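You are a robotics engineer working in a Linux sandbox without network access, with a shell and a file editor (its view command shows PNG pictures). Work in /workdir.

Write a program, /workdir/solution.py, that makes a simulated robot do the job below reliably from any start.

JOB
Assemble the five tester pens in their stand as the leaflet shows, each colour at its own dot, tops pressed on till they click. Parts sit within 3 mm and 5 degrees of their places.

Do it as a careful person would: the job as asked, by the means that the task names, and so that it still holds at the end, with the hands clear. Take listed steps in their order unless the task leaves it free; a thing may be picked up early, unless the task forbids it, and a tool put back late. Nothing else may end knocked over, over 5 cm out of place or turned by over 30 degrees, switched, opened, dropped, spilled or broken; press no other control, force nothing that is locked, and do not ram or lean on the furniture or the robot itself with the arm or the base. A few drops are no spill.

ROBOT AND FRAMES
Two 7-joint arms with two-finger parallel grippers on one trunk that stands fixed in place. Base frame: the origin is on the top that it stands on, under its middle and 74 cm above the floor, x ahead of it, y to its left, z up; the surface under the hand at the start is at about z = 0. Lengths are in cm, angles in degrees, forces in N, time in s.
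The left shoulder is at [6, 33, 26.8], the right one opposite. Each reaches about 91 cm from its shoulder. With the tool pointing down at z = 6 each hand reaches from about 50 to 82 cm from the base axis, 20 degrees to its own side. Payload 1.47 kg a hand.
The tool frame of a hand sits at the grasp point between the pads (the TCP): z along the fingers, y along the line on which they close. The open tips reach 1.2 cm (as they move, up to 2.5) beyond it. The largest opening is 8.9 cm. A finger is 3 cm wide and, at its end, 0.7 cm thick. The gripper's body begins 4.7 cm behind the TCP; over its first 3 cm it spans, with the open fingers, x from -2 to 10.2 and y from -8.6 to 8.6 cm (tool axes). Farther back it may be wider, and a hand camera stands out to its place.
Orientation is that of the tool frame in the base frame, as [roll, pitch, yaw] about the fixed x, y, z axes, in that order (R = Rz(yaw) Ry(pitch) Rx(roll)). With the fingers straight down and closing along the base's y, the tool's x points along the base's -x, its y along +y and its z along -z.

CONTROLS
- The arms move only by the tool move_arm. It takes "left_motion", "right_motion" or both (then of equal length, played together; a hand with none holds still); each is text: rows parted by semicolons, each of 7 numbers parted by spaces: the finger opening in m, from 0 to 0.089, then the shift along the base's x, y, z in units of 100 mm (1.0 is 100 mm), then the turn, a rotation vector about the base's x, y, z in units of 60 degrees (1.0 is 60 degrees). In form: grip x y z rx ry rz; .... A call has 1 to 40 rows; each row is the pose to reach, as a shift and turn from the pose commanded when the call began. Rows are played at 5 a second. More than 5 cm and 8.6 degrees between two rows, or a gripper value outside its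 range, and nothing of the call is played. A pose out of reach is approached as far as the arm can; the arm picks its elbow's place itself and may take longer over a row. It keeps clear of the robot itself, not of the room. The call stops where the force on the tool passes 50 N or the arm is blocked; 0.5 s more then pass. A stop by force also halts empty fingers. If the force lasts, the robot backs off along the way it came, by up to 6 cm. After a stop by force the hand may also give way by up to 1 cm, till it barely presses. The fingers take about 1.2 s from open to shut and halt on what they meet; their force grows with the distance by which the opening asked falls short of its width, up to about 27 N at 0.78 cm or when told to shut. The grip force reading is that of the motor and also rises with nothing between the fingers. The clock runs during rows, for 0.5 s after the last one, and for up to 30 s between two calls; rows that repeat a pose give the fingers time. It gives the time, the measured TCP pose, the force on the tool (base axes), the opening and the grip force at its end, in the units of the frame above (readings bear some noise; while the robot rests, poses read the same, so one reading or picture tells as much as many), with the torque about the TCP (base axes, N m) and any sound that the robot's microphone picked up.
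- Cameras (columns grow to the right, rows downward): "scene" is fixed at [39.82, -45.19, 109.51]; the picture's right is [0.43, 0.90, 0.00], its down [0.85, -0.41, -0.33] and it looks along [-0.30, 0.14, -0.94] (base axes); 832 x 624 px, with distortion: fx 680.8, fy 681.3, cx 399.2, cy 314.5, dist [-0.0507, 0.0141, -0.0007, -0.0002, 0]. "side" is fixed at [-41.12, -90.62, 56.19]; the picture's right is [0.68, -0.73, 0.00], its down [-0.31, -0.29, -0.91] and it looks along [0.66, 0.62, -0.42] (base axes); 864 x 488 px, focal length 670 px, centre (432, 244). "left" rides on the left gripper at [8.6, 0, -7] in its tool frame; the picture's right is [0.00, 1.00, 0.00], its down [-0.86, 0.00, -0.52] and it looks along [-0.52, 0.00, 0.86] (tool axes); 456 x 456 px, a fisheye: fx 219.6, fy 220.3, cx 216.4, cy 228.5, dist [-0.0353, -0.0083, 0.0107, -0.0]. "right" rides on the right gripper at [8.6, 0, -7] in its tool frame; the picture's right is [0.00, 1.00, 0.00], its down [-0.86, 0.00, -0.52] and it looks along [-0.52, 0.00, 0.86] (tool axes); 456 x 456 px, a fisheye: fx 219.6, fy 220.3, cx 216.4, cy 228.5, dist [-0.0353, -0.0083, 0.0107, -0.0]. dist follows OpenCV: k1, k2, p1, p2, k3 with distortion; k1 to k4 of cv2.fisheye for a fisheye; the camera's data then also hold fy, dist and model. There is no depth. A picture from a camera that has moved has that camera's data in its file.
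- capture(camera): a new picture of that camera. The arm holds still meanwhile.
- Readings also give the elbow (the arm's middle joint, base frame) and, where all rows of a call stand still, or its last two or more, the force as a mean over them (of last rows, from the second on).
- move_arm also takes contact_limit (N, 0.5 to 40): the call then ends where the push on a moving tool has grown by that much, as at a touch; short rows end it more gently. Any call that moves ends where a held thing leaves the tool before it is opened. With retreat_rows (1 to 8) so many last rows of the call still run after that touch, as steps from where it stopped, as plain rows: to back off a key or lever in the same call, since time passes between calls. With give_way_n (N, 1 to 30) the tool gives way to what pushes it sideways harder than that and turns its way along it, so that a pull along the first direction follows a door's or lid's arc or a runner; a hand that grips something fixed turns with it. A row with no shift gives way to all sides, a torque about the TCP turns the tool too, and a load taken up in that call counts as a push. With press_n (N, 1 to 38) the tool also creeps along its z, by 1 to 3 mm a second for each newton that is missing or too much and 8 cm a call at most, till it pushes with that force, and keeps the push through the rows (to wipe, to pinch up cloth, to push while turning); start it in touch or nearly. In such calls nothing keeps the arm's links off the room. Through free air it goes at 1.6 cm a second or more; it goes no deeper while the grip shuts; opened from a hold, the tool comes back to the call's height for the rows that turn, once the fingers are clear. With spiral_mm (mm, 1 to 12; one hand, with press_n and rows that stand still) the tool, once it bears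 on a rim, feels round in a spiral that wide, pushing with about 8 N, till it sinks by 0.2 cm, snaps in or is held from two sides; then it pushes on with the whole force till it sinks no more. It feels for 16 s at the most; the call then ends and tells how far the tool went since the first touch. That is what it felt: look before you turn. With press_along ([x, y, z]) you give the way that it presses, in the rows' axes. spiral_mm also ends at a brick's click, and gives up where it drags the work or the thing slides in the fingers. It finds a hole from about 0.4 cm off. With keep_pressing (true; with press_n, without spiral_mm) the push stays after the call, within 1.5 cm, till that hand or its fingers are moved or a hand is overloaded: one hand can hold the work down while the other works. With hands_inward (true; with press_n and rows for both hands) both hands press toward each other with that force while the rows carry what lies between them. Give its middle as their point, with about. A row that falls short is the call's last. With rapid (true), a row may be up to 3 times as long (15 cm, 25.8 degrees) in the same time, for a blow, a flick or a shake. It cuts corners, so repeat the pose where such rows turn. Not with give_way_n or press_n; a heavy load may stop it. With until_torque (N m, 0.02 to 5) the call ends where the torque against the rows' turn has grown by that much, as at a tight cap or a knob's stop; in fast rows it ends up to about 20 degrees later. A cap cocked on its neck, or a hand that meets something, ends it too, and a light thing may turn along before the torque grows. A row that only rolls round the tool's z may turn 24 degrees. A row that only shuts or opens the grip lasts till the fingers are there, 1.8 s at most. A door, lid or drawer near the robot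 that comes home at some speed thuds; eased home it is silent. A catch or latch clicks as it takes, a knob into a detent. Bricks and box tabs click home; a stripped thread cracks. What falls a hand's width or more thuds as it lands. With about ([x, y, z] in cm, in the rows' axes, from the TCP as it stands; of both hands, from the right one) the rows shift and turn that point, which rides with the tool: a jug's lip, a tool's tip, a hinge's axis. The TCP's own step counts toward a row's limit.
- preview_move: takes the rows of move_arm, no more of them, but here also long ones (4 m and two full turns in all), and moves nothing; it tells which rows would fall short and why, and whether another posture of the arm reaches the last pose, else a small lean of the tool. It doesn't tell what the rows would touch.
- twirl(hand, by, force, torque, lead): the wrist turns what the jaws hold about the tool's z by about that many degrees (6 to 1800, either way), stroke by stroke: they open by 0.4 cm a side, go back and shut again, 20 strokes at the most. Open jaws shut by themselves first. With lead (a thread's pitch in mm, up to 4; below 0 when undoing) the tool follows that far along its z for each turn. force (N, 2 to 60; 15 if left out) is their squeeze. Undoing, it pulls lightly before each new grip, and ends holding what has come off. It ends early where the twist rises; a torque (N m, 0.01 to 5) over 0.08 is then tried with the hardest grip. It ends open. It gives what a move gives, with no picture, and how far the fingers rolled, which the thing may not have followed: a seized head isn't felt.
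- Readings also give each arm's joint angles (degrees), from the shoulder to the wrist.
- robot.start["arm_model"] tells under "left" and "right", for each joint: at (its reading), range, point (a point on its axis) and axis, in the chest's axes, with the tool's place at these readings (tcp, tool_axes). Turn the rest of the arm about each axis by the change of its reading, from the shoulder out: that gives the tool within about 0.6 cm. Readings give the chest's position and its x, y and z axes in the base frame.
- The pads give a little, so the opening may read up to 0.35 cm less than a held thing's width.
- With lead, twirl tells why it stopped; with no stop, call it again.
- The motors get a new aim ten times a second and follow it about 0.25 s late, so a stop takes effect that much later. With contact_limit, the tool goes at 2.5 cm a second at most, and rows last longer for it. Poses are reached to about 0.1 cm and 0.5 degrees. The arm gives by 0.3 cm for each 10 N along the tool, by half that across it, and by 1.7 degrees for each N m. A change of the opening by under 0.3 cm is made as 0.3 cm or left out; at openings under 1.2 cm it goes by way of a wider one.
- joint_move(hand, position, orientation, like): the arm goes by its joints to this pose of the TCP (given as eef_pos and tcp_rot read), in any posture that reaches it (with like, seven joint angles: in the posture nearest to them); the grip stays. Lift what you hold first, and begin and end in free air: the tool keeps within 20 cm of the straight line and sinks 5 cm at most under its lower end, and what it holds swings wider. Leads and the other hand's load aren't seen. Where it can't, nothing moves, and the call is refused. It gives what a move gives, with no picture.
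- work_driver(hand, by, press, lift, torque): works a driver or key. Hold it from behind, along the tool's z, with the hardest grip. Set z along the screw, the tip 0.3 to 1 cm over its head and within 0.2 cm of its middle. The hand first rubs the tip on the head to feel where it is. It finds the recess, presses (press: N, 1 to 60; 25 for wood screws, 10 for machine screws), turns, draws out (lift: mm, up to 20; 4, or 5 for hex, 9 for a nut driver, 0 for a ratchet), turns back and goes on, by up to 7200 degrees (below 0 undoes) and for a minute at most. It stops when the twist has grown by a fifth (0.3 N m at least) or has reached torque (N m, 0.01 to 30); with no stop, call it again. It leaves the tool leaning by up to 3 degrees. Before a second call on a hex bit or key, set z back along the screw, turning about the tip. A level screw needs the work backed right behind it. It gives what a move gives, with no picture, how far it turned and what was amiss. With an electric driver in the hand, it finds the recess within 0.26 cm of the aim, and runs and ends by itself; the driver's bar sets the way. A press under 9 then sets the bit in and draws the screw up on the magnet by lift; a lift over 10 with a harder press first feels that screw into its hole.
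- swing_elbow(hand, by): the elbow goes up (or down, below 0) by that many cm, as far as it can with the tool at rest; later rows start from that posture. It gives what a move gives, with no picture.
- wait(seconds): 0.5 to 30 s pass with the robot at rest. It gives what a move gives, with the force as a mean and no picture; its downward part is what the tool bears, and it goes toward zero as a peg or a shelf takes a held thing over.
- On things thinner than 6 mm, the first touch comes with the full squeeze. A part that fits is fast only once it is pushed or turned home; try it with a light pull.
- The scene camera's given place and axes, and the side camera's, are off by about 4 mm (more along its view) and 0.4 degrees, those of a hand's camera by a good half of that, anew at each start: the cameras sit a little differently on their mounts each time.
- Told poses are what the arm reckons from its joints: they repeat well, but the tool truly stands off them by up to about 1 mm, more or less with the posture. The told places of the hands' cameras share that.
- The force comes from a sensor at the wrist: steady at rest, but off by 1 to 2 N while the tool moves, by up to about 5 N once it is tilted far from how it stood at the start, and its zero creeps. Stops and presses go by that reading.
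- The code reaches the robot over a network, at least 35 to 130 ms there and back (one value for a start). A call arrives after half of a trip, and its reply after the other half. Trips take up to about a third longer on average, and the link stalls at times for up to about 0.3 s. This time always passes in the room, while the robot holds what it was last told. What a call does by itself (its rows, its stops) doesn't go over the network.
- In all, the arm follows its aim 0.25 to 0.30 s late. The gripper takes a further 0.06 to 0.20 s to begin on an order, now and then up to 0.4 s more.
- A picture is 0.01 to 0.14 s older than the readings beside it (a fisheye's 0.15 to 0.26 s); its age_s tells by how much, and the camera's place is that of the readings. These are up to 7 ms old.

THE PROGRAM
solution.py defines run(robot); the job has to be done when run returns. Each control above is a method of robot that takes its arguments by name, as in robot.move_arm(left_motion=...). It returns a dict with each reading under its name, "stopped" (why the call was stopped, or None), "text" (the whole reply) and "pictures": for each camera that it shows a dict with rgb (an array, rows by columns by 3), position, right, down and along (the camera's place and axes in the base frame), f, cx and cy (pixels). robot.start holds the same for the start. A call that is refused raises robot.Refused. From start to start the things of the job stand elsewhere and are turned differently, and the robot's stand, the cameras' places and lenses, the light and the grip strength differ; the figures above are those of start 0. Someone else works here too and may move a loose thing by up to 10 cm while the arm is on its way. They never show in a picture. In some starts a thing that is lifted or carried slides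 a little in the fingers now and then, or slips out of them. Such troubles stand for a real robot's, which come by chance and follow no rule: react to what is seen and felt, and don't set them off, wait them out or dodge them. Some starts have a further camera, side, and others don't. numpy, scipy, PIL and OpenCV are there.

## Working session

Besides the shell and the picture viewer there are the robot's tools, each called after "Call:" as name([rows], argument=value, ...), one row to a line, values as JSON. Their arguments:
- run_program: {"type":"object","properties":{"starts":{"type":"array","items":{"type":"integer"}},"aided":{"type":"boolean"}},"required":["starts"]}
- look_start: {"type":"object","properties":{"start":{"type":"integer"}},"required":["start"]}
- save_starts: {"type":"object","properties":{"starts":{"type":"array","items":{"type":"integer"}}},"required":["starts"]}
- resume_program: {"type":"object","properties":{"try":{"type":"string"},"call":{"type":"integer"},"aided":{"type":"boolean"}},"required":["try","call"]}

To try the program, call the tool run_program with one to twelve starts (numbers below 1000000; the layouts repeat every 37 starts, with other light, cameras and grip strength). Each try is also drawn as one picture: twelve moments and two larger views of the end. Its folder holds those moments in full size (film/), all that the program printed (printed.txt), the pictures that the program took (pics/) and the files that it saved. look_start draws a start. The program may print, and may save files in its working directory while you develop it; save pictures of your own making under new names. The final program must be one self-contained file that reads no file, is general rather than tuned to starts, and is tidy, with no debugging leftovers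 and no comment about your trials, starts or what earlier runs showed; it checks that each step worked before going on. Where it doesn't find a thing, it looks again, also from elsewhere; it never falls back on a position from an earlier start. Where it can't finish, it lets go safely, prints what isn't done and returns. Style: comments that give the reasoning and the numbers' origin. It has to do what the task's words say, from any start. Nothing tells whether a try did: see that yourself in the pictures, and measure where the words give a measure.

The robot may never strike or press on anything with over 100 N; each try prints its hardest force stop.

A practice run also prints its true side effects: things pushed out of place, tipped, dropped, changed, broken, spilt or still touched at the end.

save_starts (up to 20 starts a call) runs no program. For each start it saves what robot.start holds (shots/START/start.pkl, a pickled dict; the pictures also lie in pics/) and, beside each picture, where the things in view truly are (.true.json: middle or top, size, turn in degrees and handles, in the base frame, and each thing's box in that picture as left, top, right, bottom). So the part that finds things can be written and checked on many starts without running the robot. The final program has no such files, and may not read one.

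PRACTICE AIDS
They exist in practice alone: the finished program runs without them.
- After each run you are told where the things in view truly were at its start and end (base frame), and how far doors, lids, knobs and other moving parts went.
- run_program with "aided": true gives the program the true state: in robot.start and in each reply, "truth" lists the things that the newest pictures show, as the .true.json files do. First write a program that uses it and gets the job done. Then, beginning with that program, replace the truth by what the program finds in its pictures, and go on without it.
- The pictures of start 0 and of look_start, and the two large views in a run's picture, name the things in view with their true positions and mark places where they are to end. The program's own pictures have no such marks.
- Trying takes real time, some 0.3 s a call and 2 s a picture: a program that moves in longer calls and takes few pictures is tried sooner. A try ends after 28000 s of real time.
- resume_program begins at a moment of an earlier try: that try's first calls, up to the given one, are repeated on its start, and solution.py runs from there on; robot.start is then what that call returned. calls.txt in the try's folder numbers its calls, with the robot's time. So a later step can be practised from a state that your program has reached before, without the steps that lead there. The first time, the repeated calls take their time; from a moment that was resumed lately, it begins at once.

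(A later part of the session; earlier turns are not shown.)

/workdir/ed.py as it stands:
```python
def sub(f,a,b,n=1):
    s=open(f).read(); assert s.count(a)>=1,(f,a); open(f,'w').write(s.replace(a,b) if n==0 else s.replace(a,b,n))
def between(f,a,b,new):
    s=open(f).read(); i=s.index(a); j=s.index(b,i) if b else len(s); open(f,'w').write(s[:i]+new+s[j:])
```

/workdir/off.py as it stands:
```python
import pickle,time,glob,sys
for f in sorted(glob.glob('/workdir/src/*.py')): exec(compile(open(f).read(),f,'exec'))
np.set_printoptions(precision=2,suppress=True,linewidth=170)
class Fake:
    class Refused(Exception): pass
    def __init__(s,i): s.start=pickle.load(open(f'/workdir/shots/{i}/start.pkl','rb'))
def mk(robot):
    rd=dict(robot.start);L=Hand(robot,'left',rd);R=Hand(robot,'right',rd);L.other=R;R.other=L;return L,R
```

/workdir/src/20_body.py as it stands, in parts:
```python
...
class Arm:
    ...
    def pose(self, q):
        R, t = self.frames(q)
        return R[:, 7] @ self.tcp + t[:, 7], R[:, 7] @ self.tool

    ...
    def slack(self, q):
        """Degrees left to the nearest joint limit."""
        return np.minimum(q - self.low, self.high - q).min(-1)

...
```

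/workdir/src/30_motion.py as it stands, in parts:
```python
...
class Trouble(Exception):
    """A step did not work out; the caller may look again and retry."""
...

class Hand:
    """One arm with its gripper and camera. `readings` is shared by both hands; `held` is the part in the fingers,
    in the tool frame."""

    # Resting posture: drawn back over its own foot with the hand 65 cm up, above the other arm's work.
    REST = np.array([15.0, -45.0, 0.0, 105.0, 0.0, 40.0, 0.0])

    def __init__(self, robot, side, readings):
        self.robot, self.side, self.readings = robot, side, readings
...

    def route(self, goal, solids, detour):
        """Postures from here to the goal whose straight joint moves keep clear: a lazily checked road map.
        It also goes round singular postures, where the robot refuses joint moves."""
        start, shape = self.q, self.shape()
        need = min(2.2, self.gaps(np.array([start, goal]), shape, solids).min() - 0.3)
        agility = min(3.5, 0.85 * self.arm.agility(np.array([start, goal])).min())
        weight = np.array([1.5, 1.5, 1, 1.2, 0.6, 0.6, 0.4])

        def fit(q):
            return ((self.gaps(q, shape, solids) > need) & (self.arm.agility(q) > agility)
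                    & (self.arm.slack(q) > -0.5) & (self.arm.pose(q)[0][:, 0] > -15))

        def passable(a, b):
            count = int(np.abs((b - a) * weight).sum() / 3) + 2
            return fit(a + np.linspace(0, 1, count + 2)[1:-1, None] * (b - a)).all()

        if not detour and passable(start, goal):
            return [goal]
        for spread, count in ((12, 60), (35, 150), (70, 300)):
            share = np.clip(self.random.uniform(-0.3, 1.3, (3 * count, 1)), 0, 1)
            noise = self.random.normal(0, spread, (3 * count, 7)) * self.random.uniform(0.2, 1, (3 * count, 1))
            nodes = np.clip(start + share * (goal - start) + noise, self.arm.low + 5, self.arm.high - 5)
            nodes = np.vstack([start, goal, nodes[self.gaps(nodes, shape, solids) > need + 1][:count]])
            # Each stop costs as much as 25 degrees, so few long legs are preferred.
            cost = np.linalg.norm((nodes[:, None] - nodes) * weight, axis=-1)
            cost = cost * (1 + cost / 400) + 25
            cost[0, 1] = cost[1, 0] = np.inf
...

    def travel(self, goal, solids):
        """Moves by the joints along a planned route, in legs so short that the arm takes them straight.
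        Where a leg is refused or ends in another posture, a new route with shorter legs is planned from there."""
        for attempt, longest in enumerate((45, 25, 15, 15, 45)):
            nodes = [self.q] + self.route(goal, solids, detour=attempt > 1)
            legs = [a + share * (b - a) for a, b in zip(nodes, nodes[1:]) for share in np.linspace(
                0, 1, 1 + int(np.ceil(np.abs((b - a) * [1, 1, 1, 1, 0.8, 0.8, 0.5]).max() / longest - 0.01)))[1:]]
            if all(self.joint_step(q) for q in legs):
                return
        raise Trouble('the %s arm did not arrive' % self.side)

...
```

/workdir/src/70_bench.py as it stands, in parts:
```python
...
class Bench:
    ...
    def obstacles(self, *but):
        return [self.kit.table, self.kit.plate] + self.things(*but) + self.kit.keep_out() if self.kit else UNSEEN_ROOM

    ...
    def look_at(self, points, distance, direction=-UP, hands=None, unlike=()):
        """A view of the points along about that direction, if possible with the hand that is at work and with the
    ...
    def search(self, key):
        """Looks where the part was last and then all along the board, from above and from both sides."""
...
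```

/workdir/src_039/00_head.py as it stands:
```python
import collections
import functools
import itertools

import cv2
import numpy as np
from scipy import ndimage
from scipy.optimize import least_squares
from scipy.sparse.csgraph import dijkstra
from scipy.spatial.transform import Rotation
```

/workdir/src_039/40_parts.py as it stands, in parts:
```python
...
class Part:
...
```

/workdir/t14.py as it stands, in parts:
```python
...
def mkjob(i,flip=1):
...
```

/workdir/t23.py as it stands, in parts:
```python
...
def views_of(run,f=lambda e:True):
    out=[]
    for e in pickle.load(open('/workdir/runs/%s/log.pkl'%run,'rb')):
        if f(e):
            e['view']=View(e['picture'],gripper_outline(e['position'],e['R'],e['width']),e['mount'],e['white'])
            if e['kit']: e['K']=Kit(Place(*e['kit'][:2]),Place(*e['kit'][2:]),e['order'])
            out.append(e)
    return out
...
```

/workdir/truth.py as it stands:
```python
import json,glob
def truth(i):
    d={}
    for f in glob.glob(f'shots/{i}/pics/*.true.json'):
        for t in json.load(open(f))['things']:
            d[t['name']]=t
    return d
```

```bash
cd /workdir && cat ed.py res.sh && cat t33.py t14.py t31.py && ls runs | tail -12 && ls runs/040* && tail -5 runs/040_4/all.txt 2>/dev/null | cut -c1-220
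```

```text
def sub(f,a,b,n=1):
    s=open(f).read(); assert s.count(a)>=1,(f,a); open(f,'w').write(s.replace(a,b) if n==0 else s.replace(a,b,n))
def between(f,a,b,new):
    s=open(f).read(); i=s.index(a); j=s.index(b,i) if b else len(s); open(f,'w').write(s[:i]+new+s[j:])
#!/bin/bash
# res.sh run tag : build a program that resumes from a dumped state
cat > exp.py <<P
def run(robot):
    j=restore(robot,'/workdir/runs/$1/state_$2.pkl')
    def f():
        while j.pending(): j.advance(j.pending())
    finish(f)
P
./build.sh dbg.py exp.py
python3 -c "import pickle;print(pickle.load(open('/workdir/runs/$1/state_$2.pkl','rb'))['n'])"
from t14 import *
L=[25,0,7,8,2,11,5,12,3,1,4]
for i in L[int(sys.argv[1])::2]:
  for order in (COLOURS,COLOURS[::-1]):
    Sx,Sy,fix,parts=world(i);job=mkjob(i);job.fitted=set();kit=job.kit;t=time.time()
    for n,c in enumerate(('blue','orange','red','black','green')):
        job.parts['barrel',c]=kit.slots('barrel',c)[n];job.parts['refill',c]=kit.slots('refill',c)[4-n]
    out=[]
    for kind in ('barrel',):
      for c in order:
        p=job.parts[kind,c];r=job.plan(p,square_holds(p),True,60)
        out.append('%s%d:%.1f/%.1f(%d)'%(r.hand.side[0],r.hold.style[0],r.hold.cost,r.effort,len({id(o.hold) for o in job.fittings(r.hand,r.hold.held,1.24)})) if r else 'NONE')
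        job.parts[kind,c]=kit.fitted(kind,c);job.fitted.add((kind,c))
    print(i,'%.0f %.0f'%(Sx,Sy),order[0],*out,'%.0fs'%(time.time()-t),flush=True)
from tw import *
def mkjob(i,flip=1):
    Sx,Sy,fix,parts=world(i)
    job=Job(Fake(i));job.kit=kit=Kit(Place([Sx+1,Sy,.9],0),Place([Sx,Sy,5.9],0),list(COLOURS))
    for h in job.hands: h.readings[h.side+'_joint angles']=Hand.REST.copy()
    job.hands[1].readings['right_joint angles']=Hand.REST+[0,20,0,0,0,0,0]
    for c in COLOURS:
        for k in ('barrel','refill'): job.parts[k,c]=kit.fitted(k,c);job.fitted.add((k,c))
        p=parts['top',c]
        job.parts['top',c]=p if p.upright else kit.lying('top',c,p.centre,bearing(p.axis*flip))
    return job
WAY=[0]
def dry(job):
    log=[]
    def push(option,way,force):
        WAY[0]=way
        log.append('%s %.0f,%.0f c%.1f'%(option.hand.side[0],*way[:2],option.cost));return np.linalg.norm(way)
    job.push=push;return log
if __name__=='__main__':
  for i in [int(a) for a in sys.argv[2:]] or range(int(sys.argv[1]),37,2):
    job=mkjob(i);out=[];t=time.time();log=dry(job);job.upright=set(COLOURS)
    def mk(f,tag):
        def g(k,bound):
            p=job.parts[k]
            r=(tag=='S' or not p.upright) and job.plan(p,f(p),tag=='S',bound)
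            if r:
                if not p.upright: out.append('%s:%s%s%s%.1f/%.0f'%(k[1][:3],tag,'e' if r.hold.width>3 else '','<' if r.hand.side=='left' else '',r.hold.cost,r.effort))
                job.parts[k]=job.kit.fitted(*k);job.fitted.add(k)
            return bool(r)
        return g
    job.fit,job.move_out=mk(square_holds,'S'),mk(loose_holds,'L')
    for n in range(12):
        todo=job.pending();job.unsure=set()
        if not todo: break
        for step,k in job.steps(todo):
            m=len(log)
            if step(k): break
        else: break
        if len(log)>m:
            out.append('[%s %s %s]'%('SLIDE' if job.doubtful else 'sweep',k[1][:3],log[-1]))
        if job.doubtful:
            job.doubtful=False;d=WAY[0]*(1-.6/np.linalg.norm(WAY[0]));B=job.kit.board;piv=B.at(np.array([0,19,0]))
            a=np.degrees(d[0]/45);T=turn(UP,a);d=d*[0,1,0]
            mv=lambda p:piv+T@(p-piv)+d
            job.kit.board=Place(mv(B.origin),B.yaw+a);job.kit.stand=Place(mv(job.kit.stand.origin),job.kit.stand.yaw+a)
            job.parts={b:p.placed(mv(p.tip),p.axis) if p.upright else job.kit.lying(*b,mv(p.centre),bearing(T@p.axis)) for b,p in job.parts.items()}
    print(i,*out,'STUCK' if todo else '',*[k[1] for k in todo],flush=True)
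from t23 import *
import sys,copy
def bench(e):
    j=Job.__new__(Job);j.kit=e['K'];j.parts={k:Part(*k,*v) for k,v in e['parts'].items()};j.hands=[];return j
def offs(j,key,views,align=True):
    if align:
        vs=[]
        for v in views:
            s=j.stand_in(v);v=copy.copy(v)
            if s: v.place=v.place+j.kit.stand.origin-s.origin
            else: print('no stand')
            vs.append(v)
        views=vs
    seat,solids=j.kit.fitted(*key),j.things(*pen(key[1]))
    sp=(.3,.3,.3 if len(views)>1 else 0,0,0,0)
    fits=[fit_part(views,seat.placed(seat.tip+r*UP,UP),solids,sp) for r in (0,1.2,2.4)]
    sc=[likeness(views,f,solids) or 0 for f in fits]
    return fits[int(np.argmax(sc))].tip-seat.tip,np.array(sc)
if __name__=='__main__':
  for run in sys.argv[1:]:
    E=views_of(run,lambda e:e['tag']=='fit' and not e['held'])
    for e in E:
        j=bench(e);key=e['cur'];t=e['truth'].get('%s %s'%key[::-1]);b=e['truth'].get('%s barrel'%key[1])
        print(run,e['n'],key,*offs(j,key,[e['view']]),offs(j,key,[e['view']],False)[0][:2],'true',t and np.array(t['centre'])-j.kit.fitted(*key).centre,t and t['tilt'])
039_start1
039_start12
039_start3
039_start7
040_start2
040_start4
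040_start5
040_start6
041_start4
042_start3
043_start1
044_start3
runs/040_start2:
all.txt
calls.txt
film
film.png
log.pkl
pics
printed.txt
solution.py
state_1007.pkl
state_1016.pkl
state_1025.pkl
state_1031.pkl
state_1059.pkl
state_1078.pkl
state_1082.pkl
state_1097.pkl
state_1101.pkl
state_1111.pkl
state_1141.pkl
state_1156.pkl
state_1171.pkl
state_1175.pkl
state_1188.pkl
state_1194.pkl
state_1214.pkl
state_1217.pkl
state_1247.pkl
state_1272.pkl
state_141.pkl
state_144.pkl
state_160.pkl
state_163.pkl
state_182.pkl
state_199.pkl
state_202.pkl
state_215.pkl
state_218.pkl
state_232.pkl
state_235.pkl
state_249.pkl
state_252.pkl
state_265.pkl
state_268.pkl
state_282.pkl
state_285.pkl
state_300.pkl
state_303.pkl
state_315.pkl
state_318.pkl
state_330.pkl
state_333.pkl
state_347.pkl
state_350.pkl
state_363.pkl
state_366.pkl
state_379.pkl
state_382.pkl
state_395.pkl
state_398.pkl
state_410.pkl
state_413.pkl
state_428.pkl
state_431.pkl
state_444.pkl
state_447.pkl
state_459.pkl
state_462.pkl
state_478.pkl
state_481.pkl
state_495.pkl
state_498.pkl
state_511.pkl
state_514.pkl
state_530.pkl
state_533.pkl
state_548.pkl
state_551.pkl
state_564.pkl
state_567.pkl
state_580.pkl
state_583.pkl
state_599.pkl
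state_602.pkl
state_614.pkl
state_617.pkl
state_629.pkl
state_632.pkl
state_645.pkl
state_683.pkl
state_734.pkl
state_772.pkl
state_813.pkl
state_856.pkl
state_870.pkl
state_892.pkl
state_910.pkl
state_926.pkl
state_942.pkl
state_946.pkl
state_949.pkl
state_952.pkl
state_978.pkl
state_998.pkl
state_barrel.pkl
state_refill.pkl
state_top.pkl

runs/040_start4:
all.txt
calls.txt
film
film.png
log.pkl
pics
printed.txt
solution.py

runs/040_start5:
all.txt
calls.txt
film
film.png
log.pkl
pics
printed.txt
solution.py
state_245.pkl
state_259.pkl
state_278.pkl
state_297.pkl
state_315.pkl
state_333.pkl
state_351.pkl
state_355.pkl
state_358.pkl
state_361.pkl
state_364.pkl
state_367.pkl
state_384.pkl
state_388.pkl
state_417.pkl
state_434.pkl
state_437.pkl
state_465.pkl
state_482.pkl
state_485.pkl
state_515.pkl
state_537.pkl
state_544.pkl
state_569.pkl
state_577.pkl
state_607.pkl
state_626.pkl
state_630.pkl
state_648.pkl
state_651.pkl
state_684.pkl
state_710.pkl
state_736.pkl
state_762.pkl
state_788.pkl
state_barrel.pkl
state_refill.pkl
state_top.pkl

runs/040_start6:
all.txt
calls.txt
film
film.png
log.pkl
pics
printed.txt
solution.py
```

```bash
cd /workdir && cat tw.py t23.py && for s in 4 6; do cat runs/040_start$s/printed.txt | head -20 | cut -c1-200; tail -n 6 runs/040_start$s/all.txt | cut -c1-200; done; df -h /workdir | tail -1
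```

```text
# truth-based world for offline tests
from off import *
from truth import truth
def world(i):
    t=truth(i)
    bl=[v for k,v in t.items() if 'barrel' in k];rf=[v for k,v in t.items() if 'refill' in k]
    Sx=np.median([v['centre'][0] for v in bl])-1.1 if bl else np.median([v['centre'][0] for v in rf])-4.7
    off={'blue':34.5,'orange':30.3,'red':26.1,'black':21.9,'green':17.7}
    Sy=np.median([v['centre'][1]-off[v['name'].split()[0]] for v in bl])
    I=np.eye(3)
    fix=dict(table=Box([0,0,-5],I,[400,400,10]),board=Box([Sx+.2,Sy,0.45],I,[15.5,75,0.9]),stand=Box([Sx,Sy,3.4],I,[7,23,5]),
      block=Box([Sx+4.7,Sy-26,3.15],I,[3.6,21,4.5]),rack=Box([Sx-3.2,Sy-26,1.7],I,[3.5,20.8,1.6]),
      rail1=Box([Sx+1.1-3.2,Sy+26.1,1.75],I,[1.2,21,1.7]),rail2=Box([Sx+1.1+3.2,Sy+26.1,1.75],I,[1.2,21,1.7]))
    parts={}
    for k,v in t.items():
        w=k.split()
        if 'barrel' in k: parts['barrel',w[0]]=Part('barrel',w[0],np.array(v['centre'])-[5.9,0,0],[1,0,0])
        elif 'refill' in k: parts['refill',w[1]]=Part('refill',w[1],np.array(v['centre'])-[0,0,5.25],[0,0,1])
        elif 'pen top' in k:
            a=UP if v['tilt']<20 else heading(v['yaw']+90)
            parts['top',w[0]]=Part('top',w[0],np.array(v['centre'])-1.8*a,a)
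    return Sx,Sy,fix,parts
from t14 import *
def views_of(run,f=lambda e:True):
    out=[]
    for e in pickle.load(open('/workdir/runs/%s/log.pkl'%run,'rb')):
        if f(e):
            e['view']=View(e['picture'],gripper_outline(e['position'],e['R'],e['width']),e['mount'],e['white'])
            if e['kit']: e['K']=Kit(Place(*e['kit'][:2]),Place(*e['kit'][2:]),e['order'])
            out.append(e)
    return out
def draw(e,S=2,crop=None):
    v=e['view'];im=cv2.resize(np.ascontiguousarray(e['picture']['rgb'][...,::-1]),None,fx=S,fy=S,interpolation=cv2.INTER_CUBIC)
    for b in e['K'].wood+[e['K'].holder,e['K'].plate]:
        c=np.array([(1,1),(1,-1),(-1,-1),(-1,1),(1,1)])
        P=np.concatenate([b.centre+np.linspace(np.append(a,1)*b.half,np.append(d,1)*b.half,30)@b.axes.T for a,d in zip(c,c[1:])])
        for p in ((v.project(P[v.sees(P)])+.5)*S).astype(int): cv2.circle(im,p.tolist(),1,(255,0,255),-1)
    for k,(t,a) in e['parts'].items():
        P=Part(*k,t,a);P=P.at(np.array([0,P.length]))
        if v.sees(P).any() and k[0]=='top':
            p=((v.project(P)+.5)*S).astype(int);cv2.line(im,p[0].tolist(),p[1].tolist(),(255,255,0),1);cv2.circle(im,p[1].tolist(),3,(255,255,0),1)
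    cv2.putText(im,'%d %s'%(e['n'],e['tag']),(4,16),0,.6,(0,255,255))
    return im
if __name__=='__main__':
    ns=[int(a) for a in sys.argv[2:]]
    cv2.imwrite('v/a.png',np.hstack([draw(e) for e in views_of(sys.argv[1],lambda e:e['n'] in ns)]))
ey
    above += self.tune(hand)
             ~~~~~~~~~^^^^^^
  File "solution.py", line 1219, in tune
    views += self.look_at(self.kit.stand.origin + 0.1 * UP, 20, direction, [hand], turns)
             ~~~~~~~~~~~~^^^^^^^^^^^^^^^^^^^^^^^^^^^^^^^^^^^^^^^^^^^^^^^^^^^^^^^^^^^^^^^^
  File "solution.py", line 1195, in look_at
    self.go(hand, q[np.unravel_index(cost.argmin(), cost.shape)])
    ~~~~~~~^^^^^^^^^^^^^^^^^^^^^^^^^^^^^^^^^^^^^^^^^^^^^^^^^^^^^^
  File "solution.py", line 1177, in go
    hand.travel(q, self.obstacles())
    ~~~~~~~~~~~^^^^^^^^^^^^^^^^^^^^^
  File "solution.py", line 390, in travel
    nodes = [self.q] + self.route(goal, solids, detour=attempt > 1)
                       ~~~~~~~~~~^^^^^^^^^^^^^^^^^^^^^^^^^^^^^^^^^^
  File "solution.py", line 384, in route
    raise Trouble('no free way for the %s arm' % self.side)
<run_path>.Trouble: no free way for the right arm

END missing [('barrel', 'black'), ('barrel', 'blue'), ('barrel', 'red'), ('barrel', 'green'), ('barrel', 'orange'), ('refill', 'black'), ('refill', 'blue'), ('refill', 'red'), ('refill', 'green'), ('r
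  #17 join r [32.04, 14.9, 23.45] F [-0.7, 0.6, -0.7] w 8.89 [] <genexpr> travel [76.3, 41.3, -53.7, 93.5, -96.5, -81.2, -37.0]
  #18 join r [34.0, 4.21, 17.84] F [0.0, 0.3, -0.3] w 8.89 [] <genexpr> travel [79.0, 36.4, -54.9, 95.5, -128.6, -71.6, -50.3]
  #21 join r [39.85, 10.16, 66.57] F [0.5, 0.1, -0.8] w 8.89 [] <genexpr> travel [66.9, 2.5, -42.4, 90.3, -77.8, -55.3, -46.7]
  #22 join r [30.61, -35.73, 102.48] F [0.3, 0.1, -1.1] w 8.89 [] <genexpr> travel [59.3, -30.7, -36.0, 85.6, -26.7, -39.2, -42.0]
  #23 join r [37.53, -31.84, 95.81] F [-0.1, -0.2, -0.9] w 8.89 [] <genexpr> travel [38.3, -38.2, -18.0, 95.5, -13.2, 0.6, -22.3]
  #24 join r [39.22, -24.15, 78.33] F [0.3, -0.2, -0.1] w 8.89 [] <genexpr> travel [15.4, -45.0, -0.2, 104.9, -0.5, 40.0, 0.0]
ey
    above += self.tune(hand)
             ~~~~~~~~~^^^^^^
  File "solution.py", line 1219, in tune
    views += self.look_at(self.kit.stand.origin + 0.1 * UP, 20, direction, [hand], turns)
             ~~~~~~~~~~~~^^^^^^^^^^^^^^^^^^^^^^^^^^^^^^^^^^^^^^^^^^^^^^^^^^^^^^^^^^^^^^^^
  File "solution.py", line 1195, in look_at
    self.go(hand, q[np.unravel_index(cost.argmin(), cost.shape)])
    ~~~~~~~^^^^^^^^^^^^^^^^^^^^^^^^^^^^^^^^^^^^^^^^^^^^^^^^^^^^^^
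  File "solution.py", line 1177, in go
    hand.travel(q, self.obstacles())
    ~~~~~~~~~~~^^^^^^^^^^^^^^^^^^^^^
  File "solution.py", line 390, in travel
    nodes = [self.q] + self.route(goal, solids, detour=attempt > 1)
                       ~~~~~~~~~~^^^^^^^^^^^^^^^^^^^^^^^^^^^^^^^^^^
  File "solution.py", line 384, in route
    raise Trouble('no free way for the %s arm' % self.side)
<run_path>.Trouble: no free way for the right arm

END missing [('barrel', 'black'), ('barrel', 'blue'), ('barrel', 'red'), ('barrel', 'green'), ('barrel', 'orange'), ('refill', 'black'), ('refill', 'blue'), ('refill', 'red'), ('refill', 'green'), ('r
  #3 join l [39.27, 24.13, 78.33] F [-0.2, -0.2, -0.1] w 8.88 [] <genexpr> travel [14.9, -45.0, 0.0, 105.0, 0.2, 39.8, -0.2]
  #4 join r [33.92, -15.59, 34.67] F [-0.2, 0.0, -0.3] w 8.88 [] <genexpr> travel [63.2, -21.7, -32.0, 114.7, 2.1, 95.7, -130.7]
  #7 join r [33.31, 0.97, 34.71] F [-0.1, 0.1, -0.2] w 8.88 [] <genexpr> travel [66.8, -5.4, -23.4, 103.6, 14.8, 86.6, -108.3]
  #10 join r [35.83, 2.38, 16.74] F [-0.1, 0.0, -0.1] w 8.88 [] <genexpr> travel [63.7, 6.9, -21.8, 119.6, 22.0, 61.4, -119.8]
  #13 join r [49.7, -7.02, 46.68] F [-0.4, -0.1, -0.2] w 8.88 [] <genexpr> travel [40.6, -19.0, -12.0, 112.0, 10.6, 51.0, -59.7]
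  #14 join r [39.29, -24.08, 78.21] F [-0.3, 0.2, 0.2] w 8.88 [] <genexpr> travel [14.6, -44.9, 0.2, 105.0, 0.4, 40.0, -0.5]
/dev/vda        252G  3.9G   78G   5% /
```

```bash
cd /workdir && cp -r src src_044 && cat > e1.py <<'P'
from ed import *
f='src/30_motion.py'
sub(f,'class Hand:','''def apart(a, b):
    """How far postures differ, in degrees weighed by how much of the arm each joint moves."""
    return np.linalg.norm((a - b) * [1.5, 1.5, 1, 1.2, 0.6, 0.6, 0.4], axis=-1)


def passable(a, b, fit):
    return fit(np.linspace(a, b, int(apart(a, b) / 2) + 3)[1:-1]).all()


def join_postures(start, goal, fit, random):
    """A chain of postures with only fit ones between them, or None. Two trees grow from the ends in turn, toward
    each other and toward chance postures ever farther from the straight way."""
    trees = [[start]], [[goal]]
    for growth in range(160):
        tree, other = trees[growth % 2], trees[1 - growth % 2]
        noise = random.normal(0, min(15 + 2 * growth, 90), (12, 7)) * random.uniform(0.2, 1, (12, 1))
        chance = start + random.uniform(-0.3, 1.3, (12, 1)).clip(0, 1) * (goal - start) + noise
        aims = np.vstack([chain[-1] for chain in other[-6:]] + [chance])
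        tips = np.array([chain[-1] for chain in tree])
        nearest = apart(aims[:, None], tips).argmin(1)
        shares = np.minimum(np.arange(2, 50, 2) / (apart(aims, tips[nearest])[:, None] + 1e-9), 1)
        ways = tips[nearest, None] + shares[..., None] * (aims - tips[nearest])[:, None]
        clear = np.cumprod(fit(ways.reshape(-1, 7)).reshape(shares.shape), 1).sum(1)
        for k, met in enumerate(other[-6:]):
            if clear[k] == shares.shape[1] and shares[k, -1] == 1:
                return (tree[nearest[k]] + met[::-1])[::1 - growth % 2 * 2]
        tree += [tree[nearest[k]] + [ways[k, clear[k] - 2]] for k in np.nonzero(clear > 2)[0][::-1]]
    return None


def shortened(chain, fit, random):
    """Cuts the chain's corners wherever that is clear, and then leaves out the postures that aren't needed."""
    for _ in range(40):
        i, j = np.sort(random.integers(1, len(chain), 2))
        a, b = (chain[k] + random.random() * (chain[k - 1] - chain[k]) for k in (i, j))
        if i < j and passable(a, b, fit):
            chain = chain[:i] + [a, b] + chain[j:]
    kept = [0]
    while kept[-1] < len(chain) - 1:
        kept.append(next(k for k in range(len(chain) - 1, 0, -1)
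                         if k == kept[-1] + 1 or passable(chain[kept[-1]], chain[k], fit)))
    return [chain[k] for k in kept]


class Hand:''')
between(f,'    def route(self','    def travel(self','''    def route(self, goal, solids, detour):
        """Postures from here to the goal whose straight joint moves keep 2.2 cm clear, or less near an end that is
        itself closer. They also go round singular postures, where the robot refuses joint moves."""
        ends, shape = np.array([self.q, goal]), self.shape()
        gaps, agility = self.gaps(ends, shape, solids) - 0.3, min(3.5, 0.85 * self.arm.agility(ends).min())

        def fit(q):
            need = np.minimum(2.2, (gaps + 0.02 * apart(q[:, None], ends)).min(1))
            return ((self.gaps(q, shape, solids) > need) & (self.arm.agility(q) > agility)
                    & (self.arm.slack(q) > -0.5) & (self.arm.pose(q)[0][:, 0] > -15))

        if not detour and passable(*ends, fit):
            return list(ends)
        chain = join_postures(*ends, fit, self.random)
        if chain is None:
            raise Trouble('no free way for the %s arm' % self.side)
        return chain if detour else shortened(chain, fit, self.random)

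''')
sub(f,'nodes = [self.q] + self.route(goal, solids, detour=attempt > 1)','nodes = self.route(goal, solids, detour=attempt > 1)')
sub('src/00_head.py','from scipy.sparse.csgraph import dijkstra\n','')
P
python3 e1.py && ./build.sh && cat off.py | head -30
cat > t40.py <<'P'
from t14 import *
rng=np.random.default_rng(int(sys.argv[1]))
res=[]
for i in (4,6,7,0,25,3)[int(sys.argv[1])::2]:
    job=mkjob(i)
    for h in job.hands:
        for g in job.hands: g.readings[g.side+'_joint angles']=Hand.REST.copy()
        goals=[]
        job.go=lambda hand,q:goals.append(q);h.look=lambda:None
        turns=[]
        for d in ([0, 0, -1], [0, 0.6, -1], [0, -0.6, -1], [0, 0, -1], [0.4, 0.3, -1], [-0.4, -0.3, -1],[.7,.15,-1],[-.6,.15,-1]):
            n=len(goals);job.look_at(job.kit.stand.origin+5*UP,20,d,[h],turns)
            if len(goals)==n: continue
            q=goals[-1];t=time.time()
            try:
                r=h.route(q,job.obstacles(),False);L=sum(apart(a,b) for a,b in zip(r,r[1:]));res.append('%d:%.0f/%.0f(%.1fs)'%(len(r)-1,L,apart(h.q,q),time.time()-t))
                h.readings[h.side+'_joint angles']=q;turns.append(h.arm.pose(q)[1][0])
            except Trouble: res.append('FAIL(%.1fs) %s %s'%(time.time()-t,h.q.round(),q.round()))
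        print(i,h.side,*res,flush=True);res=[]
P
export OMP_NUM_THREADS=1; (timeout 500 python3 t40.py 0 > o0.txt 2>&1 & timeout 500 python3 t40.py 1 > o1.txt 2>&1; wait); cat o0.txt o1.txt
```

```text
import pickle,time,glob,sys
for f in sorted(glob.glob('/workdir/src/*.py')): exec(compile(open(f).read(),f,'exec'))
np.set_printoptions(precision=2,suppress=True,linewidth=170)
class Fake:
    class Refused(Exception): pass
    def __init__(s,i): s.start=pickle.load(open(f'/workdir/shots/{i}/start.pkl','rb'))
def mk(robot):
    rd=dict(robot.start);L=Hand(robot,'left',rd);R=Hand(robot,'right',rd);L.other=R;R.other=L;return L,R
4 left 1:74/74(0.0s) 1:87/87(0.0s) 1:111/111(0.0s) 1:108/108(0.0s) 1:79/79(0.0s) 1:77/77(0.0s) 1:91/91(0.0s) 1:58/58(0.0s)
4 right 1:73/73(0.0s) 1:49/49(0.0s) 1:156/156(0.0s) 1:71/71(0.0s) 1:110/110(0.0s) 1:70/70(0.0s) 1:163/163(0.0s) 1:87/87(0.0s)
7 left 1:80/80(0.0s) 1:134/134(0.0s) 1:177/177(0.0s) 1:32/32(0.0s) 1:59/59(0.0s) 1:53/53(0.0s) 2:99/99(0.5s) 1:52/52(0.0s)
7 right 1:92/92(0.0s) 1:49/49(0.0s) 1:86/86(0.0s) 1:73/73(0.0s) 1:42/42(0.0s) 1:70/70(0.0s) 1:89/89(0.0s) 1:75/75(0.0s)
25 left 1:88/88(0.0s) 1:117/117(0.0s) 1:118/118(0.0s) 1:46/46(0.0s) 1:35/35(0.0s) 1:84/84(0.0s) 3:32/32(0.3s) 1:47/47(0.0s)
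25 right 1:87/87(0.0s) 1:58/58(0.0s) 1:111/111(0.0s) 1:88/88(0.0s) 1:84/84(0.0s) 3:90/89(0.4s) 1:77/77(0.0s) 1:142/142(0.0s)
6 left 1:74/74(0.0s) 1:87/87(0.0s) 1:111/111(0.0s) 1:108/108(0.0s) 1:79/79(0.0s) 1:77/77(0.0s) 1:91/91(0.0s) 1:58/58(0.0s)
6 right 1:73/73(0.0s) 1:49/49(0.0s) 1:156/156(0.0s) 1:71/71(0.0s) 1:110/110(0.0s) 1:70/70(0.0s) 1:163/163(0.0s) 1:87/87(0.0s)
0 left 1:78/78(0.0s) 1:128/128(0.0s) 1:183/183(0.0s) 3:181/181(0.7s) 1:84/84(0.0s) 1:71/71(0.0s) 1:35/35(0.0s) 1:43/43(0.0s)
0 right 1:96/96(0.0s) 1:54/54(0.0s) 1:89/89(0.0s) 1:82/82(0.0s) 1:65/65(0.0s) 1:81/81(0.0s) 1:89/89(0.0s) 1:121/121(0.0s)
3 left 1:78/78(0.0s) 1:123/123(0.0s) 1:131/131(0.0s) 1:32/32(0.0s) 1:20/20(0.0s) 1:43/43(0.0s) 1:106/106(0.0s) 1:77/77(0.0s)
3 right 1:79/79(0.0s) 1:62/62(0.0s) 1:79/79(0.0s) 1:62/62(0.0s) 1:97/97(0.0s) 1:77/77(0.0s) 1:109/109(0.0s) 1:115/115(0.0s)
```

```bash
cd /workdir && cat > t41.py <<'P'
from t14 import *
rng=np.random.default_rng(int(sys.argv[1]))
for i in (4,6,7,0,25,3)[int(sys.argv[1])::2]:
    job=mkjob(i)
    for h in job.hands:
        res=[]
        for g in job.hands: g.readings[g.side+'_joint angles']=Hand.REST.copy()
        Q=[]
        old=h.postures
        def po(*a):
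            q,c=old(*a);Q.extend(q[c<3]);return q,c
        h.postures=po;job.go=lambda *a:None;h.look=lambda:None
        for d in ([0, 0, -1], [0, 0.6, -1], [0, -0.6, -1],[.7,.15,-1],[-.6,.15,-1]): job.look_at(job.kit.stand.origin+5*UP,20,d,[h])
        Q=np.array(Q)
        for n in range(10):
            a,b=Q[rng.integers(len(Q),size=2)]
            h.readings[h.side+'_joint angles']=a;t=time.time()
            try:
                r=h.route(b,job.obstacles(),False);L=sum(apart(a,b) for a,b in zip(r,r[1:]));res.append('%d:%.0f/%.0f(%.1fs)'%(len(r)-1,L,apart(a,b),time.time()-t))
            except Trouble: res.append('FAIL(%.1fs) %s %s'%(time.time()-t,a.round(),b.round()))
        print(i,h.side,len(Q),*res,flush=True)
P
export OMP_NUM_THREADS=1; (timeout 550 python3 t41.py 0 > o0.txt 2>&1 & timeout 550 python3 t41.py 1 > o1.txt 2>&1; wait); cat o0.txt o1.txt
```

```text
4 left 478 1:181/181(0.0s) 1:38/38(0.0s) 1:112/112(0.0s) 1:110/110(0.0s) 2:238/238(0.9s) 1:165/165(0.0s) 1:120/120(0.0s) 1:92/92(0.0s) 1:123/123(0.0s) 1:142/142(0.0s)
4 right 503 1:135/135(0.0s) 1:217/217(0.0s) 1:65/65(0.0s) 1:98/98(0.0s) 1:147/147(0.0s) 1:102/102(0.0s) 1:72/72(0.0s) 1:77/77(0.0s) 1:72/72(0.0s) 1:96/96(0.0s)
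7 left 368 1:82/82(0.0s) 1:108/108(0.0s) 2:101/99(0.4s) 1:93/93(0.0s) 1:91/91(0.0s) 1:127/127(0.0s) 1:65/65(0.0s) 1:65/65(0.0s) 2:203/197(1.0s) 1:103/103(0.0s)
7 right 453 1:170/170(0.0s) 1:130/130(0.0s) 3:221/172(2.7s) 1:127/127(0.0s) 1:100/100(0.0s) 1:127/127(0.0s) 1:141/141(0.0s) 3:185/177(1.9s) 1:220/220(0.0s) 1:85/85(0.0s)
25 left 295 1:99/99(0.0s) 4:257/150(3.7s) 2:56/55(0.3s) 3:165/164(0.8s) 2:135/135(0.5s) 1:103/103(0.0s) 1:115/115(0.0s) 3:67/66(0.3s) 1:52/52(0.0s) 1:99/99(0.0s)
25 right 340 1:71/71(0.0s) 1:125/125(0.0s) 1:54/54(0.0s) 1:53/53(0.0s) 2:117/117(0.5s) 1:175/175(0.0s) 1:71/71(0.0s) 1:115/115(0.0s) 3:143/143(0.7s) 4:289/169(3.1s)
6 left 478 1:248/248(0.0s) 1:199/199(0.0s) 1:131/131(0.0s) 1:53/53(0.0s) 1:149/149(0.0s) 1:73/73(0.0s) 1:159/159(0.0s) 1:210/210(0.0s) 2:211/206(0.9s) 1:172/172(0.0s)
6 right 503 1:129/129(0.0s) 1:116/116(0.0s) 1:174/174(0.0s) 1:196/196(0.0s) 1:99/99(0.0s) 1:137/137(0.0s) 1:173/173(0.0s) 3:90/82(0.7s) 1:150/150(0.0s) 1:180/180(0.0s)
0 left 359 1:174/174(0.0s) 1:41/41(0.0s) 1:67/67(0.0s) 1:193/193(0.0s) 1:120/120(0.0s) 1:39/39(0.0s) 2:62/61(0.3s) 1:74/74(0.0s) 1:51/51(0.0s) 1:49/49(0.0s)
0 right 410 1:165/165(0.0s) 1:138/138(0.0s) 1:148/148(0.0s) 3:106/81(0.5s) 1:168/168(0.0s) 1:332/332(0.0s) 1:131/131(0.0s) 1:79/79(0.0s) 1:64/64(0.0s) 1:106/106(0.0s)
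3 left 443 2:168/168(0.7s) 1:196/196(0.0s) 1:62/62(0.0s) 1:157/157(0.0s) 1:149/149(0.1s) 4:260/250(1.2s) 1:241/241(0.0s) 1:67/67(0.0s) 1:284/284(0.0s) 1:250/250(0.0s)
3 right 512 1:134/134(0.0s) 1:35/35(0.0s) 1:127/127(0.0s) 1:161/161(0.0s) 1:59/59(0.0s) 1:103/103(0.0s) 1:121/121(0.0s) 3:113/112(0.5s) 1:114/114(0.0s) 1:124/124(0.0s)
```

```bash
cd /workdir && cat > t42.py <<'P'
from t23 import *
import re
for i in (4,6):
    E=views_of('040_start%d'%i);e=E[-1]
    print(i,[(x['n'],x['tag']) for x in E],e['kit'])
    L=[l for l in open('runs/040_start%d/all.txt'%i) if int(re.search(r'#(\d+)',l).group(1))<e['n']]
    q=np.array(eval(L[-1][L[-1].rindex('['):]))
    job=mkjob(i);job.kit=e['K'];job.parts={k:Part(*k,*v) for k,v in e['parts'].items()};h=job.hands[1]
    h.readings['right_joint angles']=q
    print(q,h.gaps(q[None],h.shape(),job.obstacles()),h.arm.agility(q))
    goals=[];job.go=lambda hand,q:goals.append(q);h.look=lambda:None
    n=sum(x['tag']=='look_at' and x['kit'] is not None for x in E)
    d=([0, 0, -1], [0, 0.6, -1], [0, -0.6, -1], [0, 0, -1], [0.4, 0.3, -1], [-0.4, -0.3, -1])[n]
    for k in range(6):
        job.look_at(job.kit.stand.origin+.1*UP,20,d,[h],[x['R'] for x in E if x['kit']]);g=goals[-1];t=time.time()
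        try:
            r=h.route(g,job.obstacles(),False);print(g,len(r)-1,'%.0f/%.0f %.1fs'%(sum(apart(a,b) for a,b in zip(r,r[1:])),apart(q,g),time.time()-t))
        except Trouble: print('FAIL',g,time.time()-t)
P
OMP_NUM_THREADS=1 python3 t42.py
```

```text
4 [(6, 'look_at'), (9, 'look_at'), (12, 'look_at'), (20, 'look_at')] (array([31.8,  5. ,  0.9]), np.int64(0), array([30.6,  5.4,  5.9]), np.int64(0))
[  79.    36.4  -54.9   95.5 -128.6  -71.6  -50.3] [7.39] [7.56]
[100.79   9.18 -33.38 115.57 -10.94  68.37  13.67] 5 298/128 2.6s
[ 63.96   7.83   5.25 115.29 -16.58  69.62  18.12] 5 265/138 2.4s
[ 98.74   8.98 -31.22 115.56 -11.33  68.44  13.98] 2 150/128 1.3s
[103.76   9.51 -36.54 115.59 -10.33  68.27  13.19] 4 321/129 2.4s
[102.47   9.36 -35.17 115.58 -10.6   68.31  13.41] 2 196/129 1.9s
[ 84.42   8.07 -16.14 115.45 -13.7   68.91  15.86] 3 253/128 2.1s
6 [(6, 'look_at'), (9, 'look_at'), (12, 'look_at')] (array([31.8,  5. ,  0.9]), np.int64(0), array([30.6,  5.4,  5.9]), np.int64(0))
[  63.7    6.9  -21.8  119.6   22.    61.4 -119.8] [7.91] [9.03]
[ 139.05  -51.09  -86.38  126.5   -35.69   55.11 -152.7 ] 1 161/161 0.0s
[ 146.86  -77.45  -76.6   123.82  -62.99   77.29 -146.61] 1 193/193 0.0s
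[  70.5    25.84  -32.92   96.   -147.6   -60.41  -49.09] 4 255/135 1.6s
[ 141.81  -53.81  -83.39  126.24  -43.7    59.25 -158.4 ] 1 166/166 0.0s
[ 142.8   -59.27  -82.12  125.62  -48.72   62.99 -155.07] 1 172/172 0.0s
[ 144.93  -69.54  -79.25  124.55  -57.17   70.75 -149.85] 1 184/184 0.0s
```

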